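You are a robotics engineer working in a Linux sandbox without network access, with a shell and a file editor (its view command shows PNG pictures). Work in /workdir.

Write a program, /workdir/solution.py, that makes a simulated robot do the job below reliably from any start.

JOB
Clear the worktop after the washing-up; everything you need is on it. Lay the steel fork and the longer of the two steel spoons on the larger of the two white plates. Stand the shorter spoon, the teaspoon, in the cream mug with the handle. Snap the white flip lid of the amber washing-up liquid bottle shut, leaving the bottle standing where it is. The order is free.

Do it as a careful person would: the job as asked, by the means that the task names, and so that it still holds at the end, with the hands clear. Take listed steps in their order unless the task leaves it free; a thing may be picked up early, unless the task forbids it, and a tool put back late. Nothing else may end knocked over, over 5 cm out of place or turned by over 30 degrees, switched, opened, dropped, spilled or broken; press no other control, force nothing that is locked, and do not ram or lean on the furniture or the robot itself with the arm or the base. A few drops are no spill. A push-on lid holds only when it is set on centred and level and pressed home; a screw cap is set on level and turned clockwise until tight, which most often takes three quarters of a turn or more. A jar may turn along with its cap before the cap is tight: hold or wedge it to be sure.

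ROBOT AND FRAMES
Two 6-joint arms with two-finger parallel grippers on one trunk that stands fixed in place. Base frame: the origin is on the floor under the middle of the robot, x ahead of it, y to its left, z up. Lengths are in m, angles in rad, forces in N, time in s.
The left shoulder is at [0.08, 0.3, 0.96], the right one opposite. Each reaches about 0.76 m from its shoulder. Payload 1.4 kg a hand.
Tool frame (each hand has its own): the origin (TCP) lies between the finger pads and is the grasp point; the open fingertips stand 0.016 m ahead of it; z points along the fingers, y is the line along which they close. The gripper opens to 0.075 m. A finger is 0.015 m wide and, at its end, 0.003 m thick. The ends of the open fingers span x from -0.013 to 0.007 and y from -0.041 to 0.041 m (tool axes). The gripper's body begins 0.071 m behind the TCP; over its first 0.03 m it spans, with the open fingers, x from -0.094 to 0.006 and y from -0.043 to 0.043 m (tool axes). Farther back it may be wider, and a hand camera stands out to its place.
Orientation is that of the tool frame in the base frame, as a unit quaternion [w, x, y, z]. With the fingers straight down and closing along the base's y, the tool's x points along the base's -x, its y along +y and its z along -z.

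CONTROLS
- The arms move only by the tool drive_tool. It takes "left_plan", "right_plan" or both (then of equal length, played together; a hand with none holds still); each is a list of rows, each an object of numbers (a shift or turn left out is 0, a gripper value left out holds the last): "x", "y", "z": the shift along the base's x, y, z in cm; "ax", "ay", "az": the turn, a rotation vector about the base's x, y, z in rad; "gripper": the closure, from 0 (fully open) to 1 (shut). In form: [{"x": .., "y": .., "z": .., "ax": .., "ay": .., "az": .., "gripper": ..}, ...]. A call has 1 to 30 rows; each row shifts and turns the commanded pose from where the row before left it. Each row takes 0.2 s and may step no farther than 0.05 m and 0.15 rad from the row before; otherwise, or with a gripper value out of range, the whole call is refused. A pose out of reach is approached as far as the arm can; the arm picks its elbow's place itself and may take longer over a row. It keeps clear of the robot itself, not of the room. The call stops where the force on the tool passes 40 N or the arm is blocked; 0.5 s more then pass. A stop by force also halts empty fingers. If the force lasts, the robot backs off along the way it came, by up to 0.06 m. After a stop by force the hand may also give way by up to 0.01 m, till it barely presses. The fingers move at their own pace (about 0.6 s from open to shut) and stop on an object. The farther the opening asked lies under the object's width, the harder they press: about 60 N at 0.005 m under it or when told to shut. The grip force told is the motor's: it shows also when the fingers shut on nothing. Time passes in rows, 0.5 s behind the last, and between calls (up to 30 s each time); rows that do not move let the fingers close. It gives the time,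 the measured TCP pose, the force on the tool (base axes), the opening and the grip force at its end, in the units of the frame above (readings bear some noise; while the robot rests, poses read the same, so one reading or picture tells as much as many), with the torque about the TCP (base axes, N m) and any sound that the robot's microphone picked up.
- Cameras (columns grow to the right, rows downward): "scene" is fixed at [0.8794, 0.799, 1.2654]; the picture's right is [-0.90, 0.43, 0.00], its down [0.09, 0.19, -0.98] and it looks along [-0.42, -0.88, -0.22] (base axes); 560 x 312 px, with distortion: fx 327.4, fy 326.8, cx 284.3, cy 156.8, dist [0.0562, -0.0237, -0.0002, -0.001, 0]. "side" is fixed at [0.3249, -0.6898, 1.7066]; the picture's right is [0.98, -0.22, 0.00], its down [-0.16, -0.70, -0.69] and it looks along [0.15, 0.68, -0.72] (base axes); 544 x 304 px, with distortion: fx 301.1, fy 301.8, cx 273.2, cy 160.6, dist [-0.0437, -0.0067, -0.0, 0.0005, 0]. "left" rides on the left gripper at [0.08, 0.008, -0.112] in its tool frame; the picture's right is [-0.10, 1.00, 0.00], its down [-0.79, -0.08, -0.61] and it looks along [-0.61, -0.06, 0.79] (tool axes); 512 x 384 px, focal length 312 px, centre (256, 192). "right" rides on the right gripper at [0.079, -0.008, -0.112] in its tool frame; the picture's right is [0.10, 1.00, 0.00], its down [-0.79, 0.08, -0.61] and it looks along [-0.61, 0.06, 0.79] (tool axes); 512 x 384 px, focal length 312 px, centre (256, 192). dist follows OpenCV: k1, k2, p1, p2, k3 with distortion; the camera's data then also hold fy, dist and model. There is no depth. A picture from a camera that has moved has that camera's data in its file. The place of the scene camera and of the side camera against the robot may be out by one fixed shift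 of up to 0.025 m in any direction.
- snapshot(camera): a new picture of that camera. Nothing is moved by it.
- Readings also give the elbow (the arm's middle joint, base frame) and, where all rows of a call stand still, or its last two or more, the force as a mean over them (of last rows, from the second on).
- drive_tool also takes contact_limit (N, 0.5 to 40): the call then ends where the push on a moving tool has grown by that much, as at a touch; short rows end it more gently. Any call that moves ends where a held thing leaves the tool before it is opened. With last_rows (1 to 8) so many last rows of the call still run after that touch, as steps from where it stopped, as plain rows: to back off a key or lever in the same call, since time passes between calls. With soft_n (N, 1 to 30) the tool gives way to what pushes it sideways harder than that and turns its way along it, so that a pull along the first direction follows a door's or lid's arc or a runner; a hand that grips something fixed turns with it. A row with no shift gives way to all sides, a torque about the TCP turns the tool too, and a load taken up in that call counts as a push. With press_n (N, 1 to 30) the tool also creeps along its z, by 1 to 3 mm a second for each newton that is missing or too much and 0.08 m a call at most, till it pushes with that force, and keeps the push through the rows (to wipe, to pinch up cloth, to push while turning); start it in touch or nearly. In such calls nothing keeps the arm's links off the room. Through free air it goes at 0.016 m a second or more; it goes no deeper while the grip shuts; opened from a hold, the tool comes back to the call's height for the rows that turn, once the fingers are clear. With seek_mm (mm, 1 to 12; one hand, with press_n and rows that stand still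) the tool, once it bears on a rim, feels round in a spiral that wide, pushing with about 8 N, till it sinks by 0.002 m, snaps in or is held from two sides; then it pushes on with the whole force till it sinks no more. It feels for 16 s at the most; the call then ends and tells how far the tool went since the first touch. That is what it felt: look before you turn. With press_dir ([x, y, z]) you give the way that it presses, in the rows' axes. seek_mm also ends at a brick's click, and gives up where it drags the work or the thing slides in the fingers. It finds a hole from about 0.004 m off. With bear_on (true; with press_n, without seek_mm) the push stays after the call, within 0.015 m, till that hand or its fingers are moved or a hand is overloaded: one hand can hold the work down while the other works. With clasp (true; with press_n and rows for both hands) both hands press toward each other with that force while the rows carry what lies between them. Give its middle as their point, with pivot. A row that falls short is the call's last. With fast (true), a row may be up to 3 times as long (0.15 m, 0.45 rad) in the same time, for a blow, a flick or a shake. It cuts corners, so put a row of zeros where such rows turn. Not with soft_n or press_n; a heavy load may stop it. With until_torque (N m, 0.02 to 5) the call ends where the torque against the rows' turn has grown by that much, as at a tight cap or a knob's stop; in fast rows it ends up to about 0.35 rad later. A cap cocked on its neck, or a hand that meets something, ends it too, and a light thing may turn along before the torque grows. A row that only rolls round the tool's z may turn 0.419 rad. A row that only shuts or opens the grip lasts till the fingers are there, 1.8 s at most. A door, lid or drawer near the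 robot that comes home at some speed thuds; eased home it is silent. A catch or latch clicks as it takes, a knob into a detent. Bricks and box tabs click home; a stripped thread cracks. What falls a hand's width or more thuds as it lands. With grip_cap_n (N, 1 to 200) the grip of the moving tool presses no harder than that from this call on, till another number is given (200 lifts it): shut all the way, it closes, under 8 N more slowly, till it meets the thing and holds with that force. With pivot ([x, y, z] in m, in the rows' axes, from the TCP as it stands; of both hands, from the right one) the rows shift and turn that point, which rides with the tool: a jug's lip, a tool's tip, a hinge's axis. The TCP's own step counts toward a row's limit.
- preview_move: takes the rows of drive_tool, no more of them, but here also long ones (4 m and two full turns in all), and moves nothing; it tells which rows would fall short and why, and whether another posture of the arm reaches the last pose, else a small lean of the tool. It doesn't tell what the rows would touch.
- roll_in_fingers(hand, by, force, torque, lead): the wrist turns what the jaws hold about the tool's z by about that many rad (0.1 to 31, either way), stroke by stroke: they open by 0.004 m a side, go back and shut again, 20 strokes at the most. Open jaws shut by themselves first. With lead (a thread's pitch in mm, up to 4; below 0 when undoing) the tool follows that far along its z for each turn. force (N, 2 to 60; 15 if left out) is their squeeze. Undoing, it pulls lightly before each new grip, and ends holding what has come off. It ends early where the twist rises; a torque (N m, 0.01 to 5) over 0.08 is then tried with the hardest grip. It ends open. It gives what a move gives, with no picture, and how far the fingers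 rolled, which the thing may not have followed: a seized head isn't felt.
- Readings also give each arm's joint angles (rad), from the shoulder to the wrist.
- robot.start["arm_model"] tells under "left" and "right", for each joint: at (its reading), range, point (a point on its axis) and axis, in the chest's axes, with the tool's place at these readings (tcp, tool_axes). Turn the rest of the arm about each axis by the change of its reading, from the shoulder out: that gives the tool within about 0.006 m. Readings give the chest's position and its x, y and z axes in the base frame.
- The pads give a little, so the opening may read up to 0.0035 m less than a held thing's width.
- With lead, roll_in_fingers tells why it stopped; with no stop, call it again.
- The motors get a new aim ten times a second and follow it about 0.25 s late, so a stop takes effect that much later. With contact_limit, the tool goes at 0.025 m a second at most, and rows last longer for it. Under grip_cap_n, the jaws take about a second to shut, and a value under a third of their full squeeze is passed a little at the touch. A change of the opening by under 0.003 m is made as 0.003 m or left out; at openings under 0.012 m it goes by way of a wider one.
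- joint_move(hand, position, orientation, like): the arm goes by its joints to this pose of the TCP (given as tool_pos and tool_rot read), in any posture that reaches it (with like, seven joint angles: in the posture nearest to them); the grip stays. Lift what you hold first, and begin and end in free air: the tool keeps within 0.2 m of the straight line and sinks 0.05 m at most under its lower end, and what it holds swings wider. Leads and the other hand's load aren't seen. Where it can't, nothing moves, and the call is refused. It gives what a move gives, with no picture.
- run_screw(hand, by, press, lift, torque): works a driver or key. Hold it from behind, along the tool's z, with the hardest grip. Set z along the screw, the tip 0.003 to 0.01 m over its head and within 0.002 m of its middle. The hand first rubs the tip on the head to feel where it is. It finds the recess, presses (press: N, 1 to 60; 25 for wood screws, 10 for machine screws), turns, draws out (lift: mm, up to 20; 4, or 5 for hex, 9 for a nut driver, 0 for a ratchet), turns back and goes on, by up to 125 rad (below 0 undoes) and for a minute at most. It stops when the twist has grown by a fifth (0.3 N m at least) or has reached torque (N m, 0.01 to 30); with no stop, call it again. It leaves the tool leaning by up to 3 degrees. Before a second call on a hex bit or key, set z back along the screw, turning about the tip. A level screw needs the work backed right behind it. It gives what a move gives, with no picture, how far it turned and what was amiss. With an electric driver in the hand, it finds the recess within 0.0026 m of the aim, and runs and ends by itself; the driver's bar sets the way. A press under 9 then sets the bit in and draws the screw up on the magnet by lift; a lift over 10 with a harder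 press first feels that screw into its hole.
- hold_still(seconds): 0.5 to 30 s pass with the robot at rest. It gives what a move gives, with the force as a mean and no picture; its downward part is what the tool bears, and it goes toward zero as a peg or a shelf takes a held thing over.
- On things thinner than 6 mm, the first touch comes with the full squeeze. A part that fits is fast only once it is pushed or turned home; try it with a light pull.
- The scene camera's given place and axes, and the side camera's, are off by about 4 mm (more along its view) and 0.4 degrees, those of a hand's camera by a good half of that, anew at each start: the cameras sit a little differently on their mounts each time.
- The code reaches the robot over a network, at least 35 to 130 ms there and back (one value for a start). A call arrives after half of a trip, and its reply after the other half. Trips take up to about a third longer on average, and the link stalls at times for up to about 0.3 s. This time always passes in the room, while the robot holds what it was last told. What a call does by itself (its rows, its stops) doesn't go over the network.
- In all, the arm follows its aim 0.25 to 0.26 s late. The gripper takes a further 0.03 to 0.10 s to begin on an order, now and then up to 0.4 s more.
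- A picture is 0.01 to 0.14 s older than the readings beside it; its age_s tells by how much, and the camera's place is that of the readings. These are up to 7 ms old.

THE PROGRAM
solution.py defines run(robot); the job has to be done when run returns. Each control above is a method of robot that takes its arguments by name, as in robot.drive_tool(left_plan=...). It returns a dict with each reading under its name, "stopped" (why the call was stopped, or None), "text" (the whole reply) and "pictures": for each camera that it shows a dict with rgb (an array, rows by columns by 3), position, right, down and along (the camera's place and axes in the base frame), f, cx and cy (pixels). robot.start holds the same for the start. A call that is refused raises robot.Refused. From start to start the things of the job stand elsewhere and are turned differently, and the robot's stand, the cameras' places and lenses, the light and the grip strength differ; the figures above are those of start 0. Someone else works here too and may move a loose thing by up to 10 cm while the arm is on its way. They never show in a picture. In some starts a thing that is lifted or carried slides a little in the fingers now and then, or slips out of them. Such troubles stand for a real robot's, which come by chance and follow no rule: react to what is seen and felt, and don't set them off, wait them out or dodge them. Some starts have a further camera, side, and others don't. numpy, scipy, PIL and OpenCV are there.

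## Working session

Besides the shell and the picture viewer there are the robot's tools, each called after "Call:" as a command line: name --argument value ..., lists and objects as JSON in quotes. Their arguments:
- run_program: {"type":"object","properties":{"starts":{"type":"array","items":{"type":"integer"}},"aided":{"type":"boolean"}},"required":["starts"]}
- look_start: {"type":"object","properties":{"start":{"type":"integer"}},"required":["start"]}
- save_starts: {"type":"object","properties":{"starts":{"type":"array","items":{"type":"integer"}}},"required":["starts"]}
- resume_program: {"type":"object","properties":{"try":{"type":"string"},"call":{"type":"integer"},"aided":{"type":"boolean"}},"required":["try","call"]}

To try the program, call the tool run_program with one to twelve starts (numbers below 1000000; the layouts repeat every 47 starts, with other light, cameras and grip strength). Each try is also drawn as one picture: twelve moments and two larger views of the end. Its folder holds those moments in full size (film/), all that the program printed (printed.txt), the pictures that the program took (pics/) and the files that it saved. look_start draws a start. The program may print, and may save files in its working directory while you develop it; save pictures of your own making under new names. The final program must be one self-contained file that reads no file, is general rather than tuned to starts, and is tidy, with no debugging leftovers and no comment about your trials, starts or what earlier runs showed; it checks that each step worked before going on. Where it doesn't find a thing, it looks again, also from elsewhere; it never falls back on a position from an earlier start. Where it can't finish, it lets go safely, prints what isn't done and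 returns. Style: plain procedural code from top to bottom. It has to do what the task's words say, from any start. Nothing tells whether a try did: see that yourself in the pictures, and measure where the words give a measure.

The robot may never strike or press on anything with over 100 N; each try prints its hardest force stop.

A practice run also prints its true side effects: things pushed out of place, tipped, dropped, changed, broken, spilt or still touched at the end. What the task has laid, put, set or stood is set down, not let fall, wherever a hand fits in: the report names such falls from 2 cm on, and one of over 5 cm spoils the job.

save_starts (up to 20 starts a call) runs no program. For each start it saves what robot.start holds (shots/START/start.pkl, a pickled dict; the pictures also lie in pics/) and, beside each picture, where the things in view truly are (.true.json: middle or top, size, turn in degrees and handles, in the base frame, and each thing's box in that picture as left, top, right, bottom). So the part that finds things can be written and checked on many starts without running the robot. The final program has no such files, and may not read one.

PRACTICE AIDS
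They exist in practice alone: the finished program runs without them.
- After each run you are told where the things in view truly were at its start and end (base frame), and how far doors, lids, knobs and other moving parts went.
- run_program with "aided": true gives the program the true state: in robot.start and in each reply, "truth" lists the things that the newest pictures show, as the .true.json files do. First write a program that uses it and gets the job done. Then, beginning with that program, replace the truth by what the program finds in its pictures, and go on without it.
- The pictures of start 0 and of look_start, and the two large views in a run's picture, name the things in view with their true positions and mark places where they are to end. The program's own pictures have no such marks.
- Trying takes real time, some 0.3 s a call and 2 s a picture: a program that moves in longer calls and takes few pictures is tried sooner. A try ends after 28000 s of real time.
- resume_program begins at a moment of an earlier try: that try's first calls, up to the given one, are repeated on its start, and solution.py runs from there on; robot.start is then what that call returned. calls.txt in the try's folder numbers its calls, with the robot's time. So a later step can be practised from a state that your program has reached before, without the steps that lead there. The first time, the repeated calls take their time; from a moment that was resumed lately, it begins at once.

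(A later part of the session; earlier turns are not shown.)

```bash
cd /workdir && cat src/p7_handling*
```

```text
# ---------------------------------------------------------------- planning grasps and goals

# Places along each piece where it may be pinched, the best first.
GRIP_AT = {"fork": [-0.014, -0.034, 0.004, -0.06, -0.083, 0.048, 0.078],
           "spoon": [-0.01, -0.032, 0.008, 0.022, -0.056, -0.08, 0.061],
           "teaspoon": [-0.014, -0.021, -0.028, 0.008, -0.045, 0.045]}
STEEL_THICKNESS = 0.0025
HOVERS, CARRY = (0.04, 0.055, 0.075), 0.045


def lying(job, name):
    """The frame that a piece would have face up where it lies."""
    return piece_frame(resting(job, name, job["things"][name]["pose"][None] * [1, 1, 1, 1, 0, 0])[0])


def grasps(job, name):
    """Tool frames, in a piece's frame, that pinch it across with the fingertips down on its ground, and how
    awkward each is: the more so, the less of the piece stands above the higher fingertip."""
    along, flip, tilt, bank = combinations(GRIP_AT[name], [0, np.pi], np.radians(np.arange(-30, 41, 10)),
                                           np.radians([-22, -15, -9, -4, 0, 4, 9, 15, 22]))
    axes, profile, pose = tool_axes(flip, tilt, bank), PROFILES[name], job["things"][name]["pose"]
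    spine = carried(np.linalg.inv(lying(job, name)), laid_at(profile * [1, 0, 1], pose))
    half, aside, height = (np.interp(along, profile[:, 0], column) for column in (profile[:, 1], *spine.T[1:]))
    height += STEEL_THICKNESS * (abs(pose[5]) > 1)
    pinches = np.column_stack([along, aside, height])
    beside = carried(lying(job, name), pinches + [[[x, y, 0]] for x in (-0.006, 0.006) for y in (-0.012, 0.012)])
    depth = np.clip((beside[..., 2] - TOP - ground(job, beside)).min(0), 0, np.maximum(height, 0.012))
    tips = pinches - (depth - half * np.abs(bank))[:, None] * axes[..., 2] / axes[:, 2:, 2]
    bite = np.maximum(depth - (0.013 + 2 * half) * np.abs(bank), 0.001)
    awkward = (1.5 * tilt**2 + 20 * bank**2 + 25 * np.abs(along - along[0]) + (0.004 / bite) ** 2
               + 2 * (half > 0.01))
    return frame(tips - axes @ FINGERTIP, axes), awkward


def opening(name, grasp):
    """How far the fingers open round a piece at a grasp."""
    return 0.018 + 2 * np.interp(grasp[0, 3], *PROFILES[name].T[:2])


def crowding(job, name, frames, skip):
    """How near a piece comes to other things in each frame; infinite where too near."""
    profile = PROFILES[name]
    gaps = (post_gaps(job, carried(frames, profile * [1, 0, 0]), skip) - profile[:, 1]).min(-1)
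    return np.where(gaps > 0.002, 0.008 / (gaps + 1e-9), np.inf)


def plate_goals(job, name):
    """Frames of a piece over the plate and lying on it beside its middle, and their costs."""
    facing, aside = combinations(np.radians(np.arange(0, 360, 15)), [-0.046, -0.034, -0.022, 0.022, 0.034, 0.046])
    middles = job["things"]["plate"]["pose"][:2] + aside[:, None] * level(facing + np.pi / 2)[:, :2]
    poses = resting(job, name, flat_poses(middles, facing))
    ends = piece_frame(poses)
    costs = 40 * np.abs(aside) + crowding(job, name, ends, (name, "plate"))
    return raised(piece_frame(flat_poses(middles, facing)), CARRY), ends, costs


def mug_goals(job, name):
    """Frames of a piece hanging over the mug and standing in it, and their costs."""
    facing, lean, gap = combinations(np.radians(np.arange(90, 271, 10)), np.radians([0, 8, 15, 22]), [0.003, 0.009])
    axes = turn(facing[:, None] * UP) @ turn((np.pi / 2 - lean)[:, None] * [0, 1.0, 0])
    foot = np.r_[job["things"]["mug"]["pose"][:2], TOP] - axes @ (PROFILES[name][-1] * [1, 0, 0.7])
    inside = 0.045 * np.tan(lean)[:, None] * level(facing) + (MUG_FLOOR + gap[:, None]) * UP
    return frame(foot + (MUG_RIM + 0.03) * UP, axes), frame(foot + inside, axes), 6 * (lean - 0.15) ** 2 + 60 * gap


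def hover_costs(job, hand, tools):
    """The cost of hovering with open fingers at each of the distances from the tool frames."""
    return np.array([0.3 * strain(job, hand, backed(tools, distance), FULL_WIDTH) + 25 * (HOVERS[-1] - distance)
                     for distance in HOVERS])


def lifted(job, hand, tools):
    """Tool frames raised to carry a piece, and drawn in a little where the arm is far stretched."""
    out = parts(tools)[0] - job["arms"][hand]["points"][0]
    return raised(frame(0.25 * np.minimum(0.54 - norm(out), 0)[..., None] * level(heading(out))) @ tools, CARRY)


def taking_costs(job, hand, name, tools, width):
    """The cost of taking a piece at each of the tool frames, with the fingers so far apart.
    Frames like those that have missed before cost more."""
    skip = (name, "plate") if carried(tools, FINGERTIP[None])[..., 2].min() > TOP + 0.005 else (name,)
    costs = (strain(job, hand, tools, width, skip) + hover_costs(job, hand, tools).min(0)
             + 0.3 * strain(job, hand, lifted(job, hand, tools), 0, skip))
    apart, turned = parts(tools - np.reshape(job["missed"], (-1, 1, 4, 4)))
    return costs + 0.3 * np.exp(-(norm(apart) / 0.015) ** 2 - (norm(norm(turned)) / 0.6) ** 2).sum(0) ** 2


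def goal_costs(job, hand, name, grasp, goals, start):
    """The cost of bringing a piece, held by a grasp, from a tool frame to each of its goals."""
    overs, ends, costs = goals
    way = joints_for(job, hand, overs @ grasp)[0] - joints_for(job, hand, start)[0]
    return (costs + 0.2 * norm(way) + 0.5 * strain(job, hand, overs @ grasp, 0, (name,))
            + strain(job, hand, ends @ grasp, opening(name, grasp), (name,)))


def plans(job, name, goals):
    """Pairs of hand and grasp that can take a piece, and the cost of each for every goal."""
    (choices, awkward), pairs, costs = grasps(job, name), [None], [goals[2] + np.inf]
    piece = lying(job, name)
    for hand in HANDS:
        taking = awkward + np.concatenate([taking_costs(job, hand, name, piece @ some, opening(name, some.mean(0)))
                                           for some in np.split(choices, len(GRIP_AT[name]))])
        for k in np.argsort(taking)[:min(90, np.isfinite(taking).sum())]:
            pairs.append((hand, choices[k]))
            costs.append(taking[k] + goal_costs(job, hand, name, choices[k], goals, piece @ choices[k]))
    return pairs, np.array(costs)


def worktop_goals(job, name, near):
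    """Frames of a piece over and on free parts of the worktop near a place, and their costs."""
    x, y, facing = combinations(np.arange(-0.15, 0.13, 0.03), np.arange(-0.2, 0.21, 0.05), np.arange(0, 360, 15))
    ends = piece_frame(flat_poses(near[:2] + np.column_stack([x, y]), np.radians(facing)))
    costs = 4 * np.hypot(x, y) + 2 * crowding(job, name, ends, (name,))
    costs[~on_worktop(job, carried(ends, surround(name, 0.01)), 0.015).all(-1)] = np.inf
    keep = np.argsort(costs)[:min(600, np.isfinite(costs).sum() + 1)]
    return raised(ends[keep], CARRY), ends[keep], costs[keep]


def onward_costs(job, name, frames, goals):
    """The least cost of taking a piece from each frame and bringing it to one of the goals, at once
    or by way of another of the frames."""
    choices, awkward = grasps(job, name)
    handy = awkward < awkward.min() + 2.7
    choices, awkward, costs = choices[handy], awkward[handy], []
    for hand in HANDS:
        placing = awkward + [goal_costs(job, hand, name, grasp, goals, goals[0] @ grasp).min() for grasp in choices]
        costs += [placing[k] + taking_costs(job, hand, name, frames @ choices[k], opening(name, choices[k]))
                  for k in np.argsort(placing)[:24]]
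    apart = 2 * norm(frames[:, None, :3, 0] - frames[:, :3, 0]) + 20 * norm(frames[:, None, :3, 3] - frames[:, :3, 3])
    return (np.min(costs, axis=0) + 2 * apart + 4 * (apart > 0)).min(-1)


def goals_of(job, name):
    return mug_goals(job, name) if name == "teaspoon" else plate_goals(job, name)


def room_costs(job, name, ends):
    """How costly it is to lay the piece that is still to come opposite each of the frames."""
    other = "fork" if name == "spoon" else "spoon"
    if name == "teaspoon" or other not in job["things"] or on_plate(job, other):
        return 0
    goals, middle = plate_goals(job, other), job["things"]["plate"]["pose"][:2]
    sides = heading(ends[:, None, :2, 3] - middle) - heading(goals[1][:, :2, 3] - middle)
    return np.where(np.cos(sides) < -0.95, plans(job, other, goals)[1].min(0), 9).min(-1)


def choose_move(job, name):
    """A hand and grasp for a piece, or None, and its goals: those of the job or, where these are
    hard to reach, places on the worktop from which they are easier."""
    overs, ends, costs = goals = goals_of(job, name)
    direct = overs, ends, costs + room_costs(job, name, ends)
    pairs, totals = plans(job, name, direct)
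    least = totals.min() - direct[2].min()
    if not least < 6:
        overs, ends, costs = worktop_goals(job, name, job["things"][name]["pose"])
        halfway = overs, ends, costs + onward_costs(job, name, ends, goals)
        others, sums = plans(job, name, halfway)
        if not least < sums.min():
            return others[sums.min(-1).argmin()], halfway, None
    return pairs[totals.min(-1).argmin()], direct, "mug" if name == "teaspoon" else "plate"


# ---------------------------------------------------------------- handling the cutlery

def holding(job, hand):
    """Tell whether the shut fingers have something between them."""
    return set_width(job, hand, 0) > 0.0006


def withdraw(job, hand, tool, width):
    """Open the fingers to a width and draw them back from a tool frame, till they shut on nothing."""
    distance = HOVERS[hover_costs(job, hand, tool[None]).argmin()]
    for more in (0, 0.02, 0.04):
        set_width(job, hand, width + more / 2)
        move_to(job, hand, backed(tool, distance + more))
        if not holding(job, hand):
            break


def lift(job, hand, name, tool):
    """Raise the piece held at a tool frame, first drawing it away if it could catch under the plate's rim."""
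    if "plate" in job["things"]:
        out = laid_at(surround(name, 0), job["things"][name]["pose"])[:, :2] - job["things"]["plate"]["pose"][:2]
        overlap = PLATE_RADIUS + 0.012 - norm(out).min()
        if 0 < overlap < 0.055:
            tool = frame(overlap * level(heading(out[norm(out).argmin()]))) @ tool
            move_to(job, hand, raised(tool, 0.004), 0.005)
            st(job, hand, "drawn", tool)  #DBG
    return move_to(job, hand, lifted(job, hand, tool), 0.01)


def touch_down(job, hand, tool):
    """Advance the fingers the last stretch to a tool frame, and lower them till they bear lightly."""
    shift(job, hand, 0.026 * tool[:3, 2])
    for _ in range(2):
        if job["now"][hand + "_contact_force"][2] < 3:
            shift(job, hand, -0.004 * UP)


def pick_up(job, hand, name, grasp):
    """Pinch a piece and lift it; tell whether it is in the hand."""
    tool = lying(job, name) @ grasp
    hover = HOVERS[hover_costs(job, hand, tool[None]).argmin()]
    set_width(job, hand, 0)
    if not travel(job, hand, backed(tool, hover)):
        return False
    st(job, hand, "hover", backed(tool, hover))  #DBG
    set_width(job, hand, FULL_WIDTH)
    if not still_there(job, hand, name):
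        return False
    tool = lying(job, name) @ grasp
    set_width(job, hand, opening(name, grasp))
    if (move_to(job, hand, backed(tool, 0.02)) and settle(job, hand, backed(tool, 0.02))
            and still_there(job, hand, name)):
        st(job, hand, "near", backed(tool, 0.02))  #DBG
        touch_down(job, hand, tool)
        st(job, hand, "down", tool)  #DBG
        if holding(job, hand) and lift(job, hand, name, tool) and holding(job, hand):
            st(job, hand, "lifted", lifted(job, hand, tool)); inhand(job, hand, name, grasp)  #DBG
            return True
    st(job, hand, "MISSED", tool)  #DBG
    withdraw(job, hand, tool, opening(name, grasp))
    return False


def deliver(job, hand, name, grasp, goals, target):
    """Carry the piece in the hand to the best of its goals and set it down there, or else back where it
    lay. The plate or mug that is the target is looked at on the way. Return where the piece was let go."""
    load, origin = (name, np.linalg.inv(grasp)), lying(job, name) @ grasp
    del job["things"][name]
    for attempt in range(5):
        costs = goal_costs(job, hand, name, grasp, goals, tool_now(job, hand))
        over, end = goals[0][costs.argmin()] @ grasp, goals[1][costs.argmin()] @ grasp
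        there = np.isfinite(costs.min()) and travel(job, hand, over, load) and settle(job, hand, over)
        st(job, hand, "over", over); inhand(job, hand, name, grasp)  #DBG
        if there and (not target or still_there(job, hand, target)) and holding(job, hand):
            low = raised(end, 0.006)
            there = move_to(job, hand, low, 0.01) and settle(job, hand, low, near=0.014)
            st(job, hand, "low", low); inhand(job, hand, name, grasp)  #DBG
            if there and (not target or still_there(job, hand, target)):
                shift(job, hand, -0.006 * UP)
                break
            move_to(job, hand, over, 0.01)
        if not holding(job, hand):
            return pose_under(tool_now(job, hand) @ load[1])
        if target and attempt < 3 and check_place(job, hand, target, load):
            goals = goals_of(job, name)
        else:
            goals, target = worktop_goals(job, name, parts(origin)[0]), None
    else:
        end = origin
        travel(job, hand, lifted(job, hand, end), load)
        move_to(job, hand, end, 0.008)
    st(job, hand, "end", end)  #DBG
    withdraw(job, hand, end, opening(name, grasp))
    return pose_under(end @ load[1])


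def on_plate(job, name):
    """Tell whether a piece is known to lie on the plate with its whole length."""
    return name in job["things"] and ground(job, laid_at(surround(name, 0), job["things"][name]["pose"])).all()


def stands_in_mug(job, hand, place):
    """Look whether a spoon that was let go at a place stands in the mug."""
    mug, views = job["things"].get("mug"), []
    if not mug or norm(place[:2] - mug["pose"][:2]) > 0.07:
        return False
    for count in range(5):
        views.append(look_at(job, hand, landmarks("mug", mug["pose"]) + 0.02 * UP, views))
        if count >= 2:
            mug["pose"] = find_solid(views, "mug", mug["pose"], 0.12)[0]
            top, score = find_leaning_handle(views, mug["pose"])
            print("in mug", round(float(score), 2), top, len(job["views"])); tr(job, "teaspoon")  #DBG
            if score > 0.22:
                mug["handle"] = np.vstack([mug["handle"], top + 0.015 * UP])
                return True
    return False


def put_away(job, name):
    """Bring a piece of cutlery to its place, again if need be; tell whether it was seen there."""
    home = "mug" if name == "teaspoon" else "plate"
    for _ in range(8):
        if not (job["things"].keys() >= {name, home} or survey(job, {name, home})):
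            return False
        if home == "plate" and on_plate(job, name):
            return True
        if home == "mug" and not check_place(job, nearer_hand(job, job["things"]["mug"]["pose"]), "mug"):
            continue
        choice, goals, target = choose_move(job, name)
        place = job["things"][name]["pose"]
        if not choice:
            print("== NO PLAN", name)  #DBG
            find_again(job, nearer_hand(job, place), name, place)
            return False
        hand, grasp = choice
        print("==", name, hand, gdesc(grasp), target)  #DBG
        make_way(job, hand)
        if pick_up(job, hand, name, grasp):
            place = deliver(job, hand, name, grasp, goals, target)
            if home == "mug" and stands_in_mug(job, hand, place):
                return True
        else:
            job["missed"].append(lying(job, name) @ grasp)
            set_width(job, hand, 0)
        find_again(job, hand, name, place)
    return home == "plate" and on_plate(job, name)
```

```bash
cd /workdir && cat src/p1_arm.py src/p9_run.py src/dbg.py src/dev.py
```

```text
"""Clear the worktop: fork and spoon onto the dinner plate, teaspoon into the mug, flip lid shut.

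The arms' readings are some degrees off, so every hand-camera picture is tied to the earlier ones
by the speckle of the worktop, and all poses are corrected by what those ties tell.
"""
import cv2
import numpy as np
from scipy import ndimage
from scipy.spatial import KDTree
from scipy.spatial.transform import Rotation

HANDS = ("left", "right")
SIDE = {"left": 1.0, "right": -1.0}
JOINTS = [0, 1, 3, 4, 5, 6]
REST_POSTURE = np.array([0.0, 0.14, 2.065, 0.935, 1.57, 0.0])
JOINT_OFFSETS = np.radians([0.4, 0.3, 0.4, 3.0, 2.0, 2.2])
UPPER_ARM_AT_TRUNK, ELBOW_STRETCHED = -0.9, 0.435
UP = np.array([0.0, 0.0, 1.0])
TOP = 0.9
FULL_WIDTH = 0.075
FINGERTIP = np.array([0.002, 0.0, 0.016])


# ---------------------------------------------------------------- geometry

def turn(vector):
    """Rotation matrices from rotation vectors."""
    vector = np.asarray(vector, float)
    return Rotation.from_rotvec(vector.reshape(-1, 3)).as_matrix().reshape(vector.shape + (3,))


def turn_vector(matrix):
    return Rotation.from_matrix(matrix).as_rotvec()


def apply(matrix, vector):
    return np.einsum("...ij,...j->...i", matrix, vector)


def norm(vector):
    return np.linalg.norm(vector, axis=-1)


def level(angle):
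    """Level unit vectors with the given headings."""
    return np.stack([np.cos(angle), np.sin(angle), np.zeros_like(angle)], -1)


def heading(vector):
    return np.arctan2(vector[..., 1], vector[..., 0])


def wrap(angle):
    return (angle + np.pi) % (2 * np.pi) - np.pi


def cross_matrix(vector):
    return np.cross(np.eye(3), vector[..., None, :])


def combinations(*choices):
    return [grid.ravel() for grid in np.meshgrid(*choices, indexing="ij")]


def frame(place, axes=np.eye(3)):
    """Frames, as 4 x 4 matrices, from their places and axes."""
    shape = np.broadcast_shapes(np.shape(place)[:-1], axes.shape[:-2])
    frames = np.tile(np.eye(4), shape + (1, 1))
    frames[..., :3, :3], frames[..., :3, 3] = axes, place
    return frames


def parts(frames):
    return frames[..., :3, 3], frames[..., :3, :3]


def carried(frames, points):
    """Where a list of points, given in a frame's own axes, lies for each of the frames."""
    return apply(frames[..., None, :3, :3], points) + frames[..., None, :3, 3]


def raised(frames, height):
    return frame(height * UP) @ frames


def backed(frames, distance):
    return frames @ frame(-distance * UP)


def tool_axes(ahead, tilt, bank=0.0):
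    """Tool orientation with the camera behind, the fingers tilted ahead and banked to the left."""
    ahead, tilt, bank = np.broadcast_arrays(ahead, tilt, bank)
    return (turn(ahead[..., None] * UP) @ turn(bank[..., None] * [1.0, 0, 0])
            @ turn(tilt[..., None] * [0, -1.0, 0]) @ np.diag([-1.0, 1.0, -1.0]))


# ---------------------------------------------------------------- the arms

def read_pose(readings, hand):
    w, x, y, z = readings[hand + "_tool_rot"]
    return np.array(readings[hand + "_tool_pos"]), Rotation.from_quat([x, y, z, w]).as_matrix()


def picture_axes(picture):
    axes = np.column_stack([picture["right"], picture["down"], picture["along"]])
    return Rotation.from_matrix(axes).as_matrix()


def forward(arm, joints):
    """Tool place and axes, and a point and the axis of each joint, at the given joint readings."""
    axes, shift, points, pins = np.eye(3), np.zeros(joints.shape[:-1] + (3,)), [], []
    for k, (point, pin) in enumerate(zip(arm["points"], arm["pins"])):
        points.append(axes @ point + shift)
        axes = axes @ turn((joints[..., k, None] - arm["at"][k]) * pin)
        pins.append(axes @ pin)
        shift = points[-1] - axes @ point
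    return axes @ arm["tcp"] + shift, axes @ arm["axes"], np.stack(points, -2), np.stack(pins, -2)


def link_angles(arm, place, axes):
    """Closed-form angles between the links for a tool pose."""
    upper, fore, short = arm["lengths"]
    wrist = place + axes @ arm["wrist"]
    swing = heading(wrist - arm["points"][0])
    out, fingers = level(swing), axes[..., 2]
    pitch = np.arctan2(-fingers[..., 2], (fingers * out).sum(-1))
    yaw = np.arcsin(np.clip((fingers * level(swing + np.pi / 2)).sum(-1), -1, 1))
    normal = np.sin(pitch)[..., None] * out + np.cos(pitch)[..., None] * UP
    roll = np.arctan2((axes[..., 1] * normal).sum(-1), -(axes[..., 0] * normal).sum(-1))
    reach = ((wrist - arm["points"][0]) * out).sum(-1) - arm["offset"] - short * np.cos(pitch)
    rise = wrist[..., 2] - arm["points"][1, 2] + short * np.sin(pitch)
    bend = np.arccos(np.clip((reach**2 + rise**2 - upper**2 - fore**2) / (2 * upper * fore), -1, 1))
    lift = np.arctan2(-rise, reach) - np.arctan2(fore * np.sin(bend), upper + fore * np.cos(bend))
    return np.stack([swing, lift, bend, pitch - lift - bend, yaw, roll], -1)


def describe_arm(start, hand):
    model, chest = start["arm_model"][hand], np.array(start["chest position"])
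    points, pins = np.array(model["point"])[JOINTS] + chest, np.array(model["axis"])[JOINTS]
    arm = {"at": np.array(model["at"])[JOINTS], "range": np.array(model["range"])[JOINTS],
           "points": points, "pins": pins / norm(pins)[:, None], "tcp": model["tcp"] + chest,
           "axes": Rotation.from_matrix(np.transpose(model["tool_axes"])).as_matrix()}
    arm["range"][1, 0] = max(arm["range"][1, 0], UPPER_ARM_AT_TRUNK)
    wrist = points[5] + pins[5] * ((points[4] - points[5]) @ pins[5])
    arm["wrist"] = (wrist - arm["tcp"]) @ arm["axes"]
    arm["lengths"] = norm(np.array([points[2], points[3], wrist]) - points[1:4])
    arm["offset"] = norm((points[1] - points[0])[:2])
    arm["angles"] = link_angles(arm, arm["tcp"], arm["axes"])
    nudged = link_angles(arm, *forward(arm, arm["at"] + 0.05 * np.eye(6))[:2])
    arm["signs"] = np.sign(np.diag(nudged - arm["angles"]))
    arm["rest_shifts"] = joint_modes(arm, REST_POSTURE)[0][:3]
    place, axes = read_pose(start, hand)
    picture = start["pictures"][hand]
    arm["camera"] = (picture["position"] - place) @ axes
    arm["camera_axes"] = axes.T @ picture_axes(picture)
    arm["aim"] = inverse(arm, place, axes)[0]
    return arm


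def inverse(arm, place, axes):
    """Joint readings for a read tool pose, and the angle left to the nearest limit."""
    angles = link_angles(arm, place, axes)
    joints = arm["at"] + arm["signs"] * (angles - arm["angles"])
    slack = np.minimum(joints - arm["range"][:, 0], arm["range"][:, 1] - joints).min(-1)
    return joints, np.minimum(slack, 0.5 * (angles[..., 2] - 0.05))


def joint_modes(arm, joints):
    """Shift and turn of the tool by typical joint offsets and by the joints' sag under weight."""
    place, axes, points, pins = forward(arm, joints)
    moves = np.concatenate([np.cross(pins, place[..., None, :] - points), pins], -1)
    moves = np.swapaxes(moves, -1, -2)
    hand = place + axes @ (0.85 * arm["wrist"])
    lever = np.cross(pins, hand[..., None, :] - points)[..., None, :, 2]
    return np.concatenate([moves * JOINT_OFFSETS, 0.03 * moves * lever], -1), axes


def error_modes(arm, joints):
    """Shift and turn of the tool by one standard deviation of each fault that an arm may have.
    The arm is set up so that its joints' faults leave the tool's place right in the rest posture."""
    moves, axes = joint_modes(arm, joints)
    moves[..., :3, :] -= arm["rest_shifts"]
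    none = np.zeros_like(axes)
    return np.concatenate([moves, np.concatenate([0.002 * axes, none], -2),
                           np.concatenate([none, 0.005 * axes], -2),
                           np.concatenate([none + 0.0015 * np.eye(3), none], -2)], -1)


def local_error(joints, others):
    """Covariance of the part of the error that only similar postures share."""
    likeness = np.exp(-0.5 * (norm(joints[..., None, :] - others) / 0.6) ** 2)
    return likeness[..., None] * np.repeat([0.0008, 0.003], 3) ** 2


def pose_error(job, hand, joints):
    """Expected shift and turn from the read tool pose to the true one."""
    arm = job["arms"][hand]
    if "faults" not in arm:
        return np.zeros_like(joints)
    local = (local_error(joints, arm["postures"]) * arm["weights"]).sum(-2)
    return error_modes(arm, joints) @ arm["faults"] + local


def true_tool(job, hand, joints):
    place, axes = forward(job["arms"][hand], joints)[:2]
    error = pose_error(job, hand, joints)
    return frame(place + error[..., :3], turn(error[..., 3:]) @ axes)


def joints_for(job, hand, tools):
    """Joint readings that bring the tool truly to the given frames, and their slack."""
    arm, (place, axes) = job["arms"][hand], parts(tools)
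    joints, slack = inverse(arm, place, axes)
    for _ in range(2):
        error = pose_error(job, hand, joints)
        joints, slack = inverse(arm, place - error[..., :3], turn(-error[..., 3:]) @ axes)
    return joints, slack


def joints_now(job, hand):
    return inverse(job["arms"][hand], *read_pose(job["now"], hand))[0]


def tool_now(job, hand):
    return true_tool(job, hand, joints_now(job, hand))


def drive(job, hand, rows):
    """Play rows for one hand; tell whether it got to their end, or nearly."""
    robot, arm = job["robot"], job["arms"][hand]
    for first in range(0, len(rows), 30):
        try:
            job["now"] = reply = robot.drive_tool(**{hand + "_plan": rows[first:first + 30]})
        except robot.Refused:
            reply = dict(job["now"], stopped="refused")
        job["clicked"] |= "click" in str(reply.get("heard"))
        if reply["stopped"] or "out of reach" in reply["text"]:
            short = norm(forward(arm, arm["aim"])[0] - reply[hand + "_tool_pos"])
            arm["aim"] = joints_now(job, hand)
            return not reply["stopped"] and short < 0.02
    return True


def follow(job, hand, postures, step):
    """Command one set of joint readings after another, easing in and out, in rows of at most a step."""
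    arm = job["arms"][hand]
    postures = np.clip(postures, *(arm["range"] + [0.02, -0.02]).T)
    path = np.concatenate(np.linspace([arm["aim"], *postures[:-1]], postures, 5, axis=1))
    places, axes = forward(arm, path)[:2]
    efforts = np.max([norm(np.diff(places, axis=0)), np.abs(np.diff(path, axis=0)).max(-1) / 6,
                      norm(turn_vector(axes[1:] @ np.swapaxes(axes[:-1], 1, 2))) / 4], axis=0)
    done = np.r_[0, np.cumsum(efforts + 1e-9)]
    count = np.arange(int(done[-1] / step) + 4)
    pace = np.cumsum(np.min([count / 2, (count[::-1] + 1) / 4, np.ones(len(count))], axis=0))
    marks = np.column_stack([np.interp(pace / pace[-1], done / done[-1], joint) for joint in path.T])
    places, axes = forward(arm, marks)[:2]
    steps = np.hstack([100 * np.diff(places, axis=0),
                       turn_vector(axes[1:] @ np.swapaxes(axes[:-1], 1, 2))])
    arm["aim"] = path[-1]
    return drive(job, hand, [dict(zip(("x", "y", "z", "ax", "ay", "az"), row)) for row in steps.tolist()])


def move_to(job, hand, tool, step=0.015):
    """Drive the tool straight to a true frame."""
    (here, facing), (place, axes) = parts(true_tool(job, hand, job["arms"][hand]["aim"])), parts(tool)
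    share = np.linspace(0.1, 1, 10)[:, None]
    way = frame(here + share * (place - here), turn(share * turn_vector(axes @ facing.T)) @ facing)
    return follow(job, hand, joints_for(job, hand, way)[0], step)


def shift(job, hand, offset, step=0.008):
    """Shift the commanded pose without turning it."""
    return move_to(job, hand, frame(offset) @ true_tool(job, hand, job["arms"][hand]["aim"]), step)


def creep(job, hand, tool):
    """Slowly command as much more as the soft joints stand away from a true frame nearby."""
    rest = joints_for(job, hand, tool)[0] - joints_now(job, hand)
    return follow(job, hand, [job["arms"][hand]["aim"] + rest], 0.005)


def settle(job, hand, tool, fine=0.0015, near=0.008):
    """Make up for what the soft joints have left of the way to a true frame; tell whether it is near."""
    for enough in (fine, fine, fine, near, near):
        if enough < norm(parts(tool_now(job, hand) - tool)[0]) < 0.03:
            creep(job, hand, tool)
    return norm(parts(tool_now(job, hand) - tool)[0]) < near


def set_width(job, hand, width):
    drive(job, hand, [{"gripper": 1 - width / FULL_WIDTH}, {}])
    return job["now"][hand + "_width"]


# ---------------------------------------------------------------- the job

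OUTCOMES = {"lid": "lid shut", "fork": "fork on the plate", "spoon": "spoon on the plate",
            "teaspoon": "teaspoon in the mug"}


def begin(robot):
    """Set up what the program knows and draw both hands back and up from the worktop's edge."""
    job = {"robot": robot, "now": robot.start, "views": [], "ties": [], "things": {}, "missed": [],
           "doubted": [], "clicked": False, "to do": ["lid", *PROFILES],
           "arms": {hand: describe_arm(robot.start, hand) for hand in HANDS}}
    for hand in HANDS:
        way = parts(tool_now(job, hand))[0] - job["arms"][hand]["points"][0]
        swing = SIDE[hand] * np.degrees(heading(way))
        move_to(job, hand, station(job, hand, swing, 0.2, 0.13, 10), 0.03)
    return job


def check_plate(job):
    """Look once more at the plate and what has been laid on it, and list again what is no longer there."""
    laid = [name for name in ("fork", "spoon") if name not in job["to do"]]
    for name in ["plate", *laid]:
        if name in job["things"]:
            check_place(job, nearer_hand(job, job["things"][name]["pose"]), name)
    job["to do"] += [name for name in laid if not on_plate(job, name)]


def run(robot):
    job = begin(robot)
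    survey(job, {*SOLIDS, *PROFILES})
    for _ in range(3):
        for step in list(job["to do"]):
            done = shut_lid(job) if step == "lid" else put_away(job, step)
            if done:
                job["to do"].remove(step)
        check_plate(job)
        if not job["to do"]:
            break
    for hand in HANDS:
        park(job, hand)
    for step, outcome in OUTCOMES.items():
        print("Not done:" if step in job["to do"] else "Done:", outcome)

np.set_printoptions(suppress=True,linewidth=200,precision=3)
_TN={'plate':'dinner plate','spray':'spray bottle','bottle':'washing-up liquid'};_LN='flip lid of the washing-up liquid'
def _T(job): return getattr(job.get('robot'),'truth',{})
def _n(job): return len(getattr(job.get('robot'),'log',[0]))-1
def mm(v): return (np.asarray(v)*1000).round().astype(int)
def st(job,hand,tag,tool):
    n=job['now'];t=tool_now(job,hand)
    print(' ',tag,f'c{_n(job)}','tipz',mm(carried(t,FINGERTIP[None])[0,2]-TOP),'err',mm((t-tool)[:3,3]),np.degrees(turn_vector(t[:3,:3]@tool[:3,:3].T)).round(1),'F',np.round(n[hand+'_contact_force']),'w',n[hand+'_width'],n[hand+'_grasp_force'])
def tr(job,name):
    t=_T(job).get(name)
    if t: print('   truth',name,t['centre'],t.get('yaw'),t.get('tilt'),t.get('foot_top_z'))
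def inhand(job,hand,name,grasp):
    if _T(job):
        job['robot'].snapshot(camera='scene')
        t=_T(job).get(name);f=tool_now(job,hand)@np.linalg.inv(grasp)
        print('    inhand',mm(carried(np.linalg.inv(f),np.array([t['centre']]))[0]),t.get('tilt'),np.degrees(np.arccos(f[2,2])).round())
def gdesc(g):
    z=g[:3,2];f=g[0,0]>0;return f"{'B' if f else 'H'} t{np.degrees(np.arcsin(z[0]*(-1 if f else 1))):.0f} b{np.degrees(np.arcsin(g[2,1])):.0f} s{g[0,3]*1000:.0f}"
def dbg_note(job,name,pose,score,n):
    t=_T(job).get(_TN.get(name,name));print('note',name,pose.round(3),round(float(score),2),f'v{len(job["views"])-n}+{n}',*(('truth',t['centre'],t.get('yaw'),t.get('tilt')) if t else ()))
def dbg_confirm(job,name,pose,old,seen,score):
    print('  confirm',name,f'v{len(job["views"])-1}',mm(pose-old)[:3],'seen',round(float(seen),2),'score',round(float(score/(seen+1e-6)),2))
def dbg_lid(job,hand,tag,cap):
    if _T(job): job['robot'].snapshot(camera='scene')
    t=_T(job).get(_LN);tl=tool_now(job,hand);a=true_tool(job,hand,job['arms'][hand]['aim'])
    print('  ',tag,f'c{_n(job)}','pad',mm(carried(tl,PAD[None])[0]-cap),'aim',mm(carried(a,PAD[None])[0]-cap),'pitch',np.degrees(np.arcsin(-tl[2,2])).round(1),'F',np.round(job['now'][hand+'_contact_force']),*((t['now'],mm(t['pivot'])) if t else ()))
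def dbg_lidtruth(job):
    t=_T(job).get(_LN)
    if t: d=np.cross(UP,t['axis']);print('   truth lid',np.degrees(heading(d)).round()%360,t['now'],'cap err',mm(job['things']['bottle']['pose'][:2]-(t['pivot']+.016*d/norm(d))[:2]))

import pickle as _pk, time as _tm, traceback as _tb, builtins as _bi
class _Rec:
    def __init__(s, r): s.r=r; s.start=r.start; s.Refused=r.Refused; s.log=[('start',{},dict(r.start))]; s.truth={}; s._t(r.start)
    def _t(s,o):
        for t in o.get('truth',[]):
            if 'centre' in t: s.truth[t['name']]=t
    def __getattr__(s, n):
        def f(**k):
            o=getattr(s.r,n)(**k); s.log.append((n,k,o)); s._t(o)
            if o.get('stopped') or o.get('heard'): print('  !!call',len(s.log)-1,o.get('stopped'),o.get('heard'))
            return o
        return f
_run=run
def run(robot):
    r=_Rec(robot)
    try: _run(r)
    except Exception: print(_tb.format_exc()); raise
    finally: _pk.dump(r.log,open('log.pkl','wb'))
_dbg=open('dbg.txt','w')
def print(*a):
    _bi.print(*a,file=_dbg,flush=True)
    if str(a[0]).startswith('Not done'): _bi.print(*a)
```

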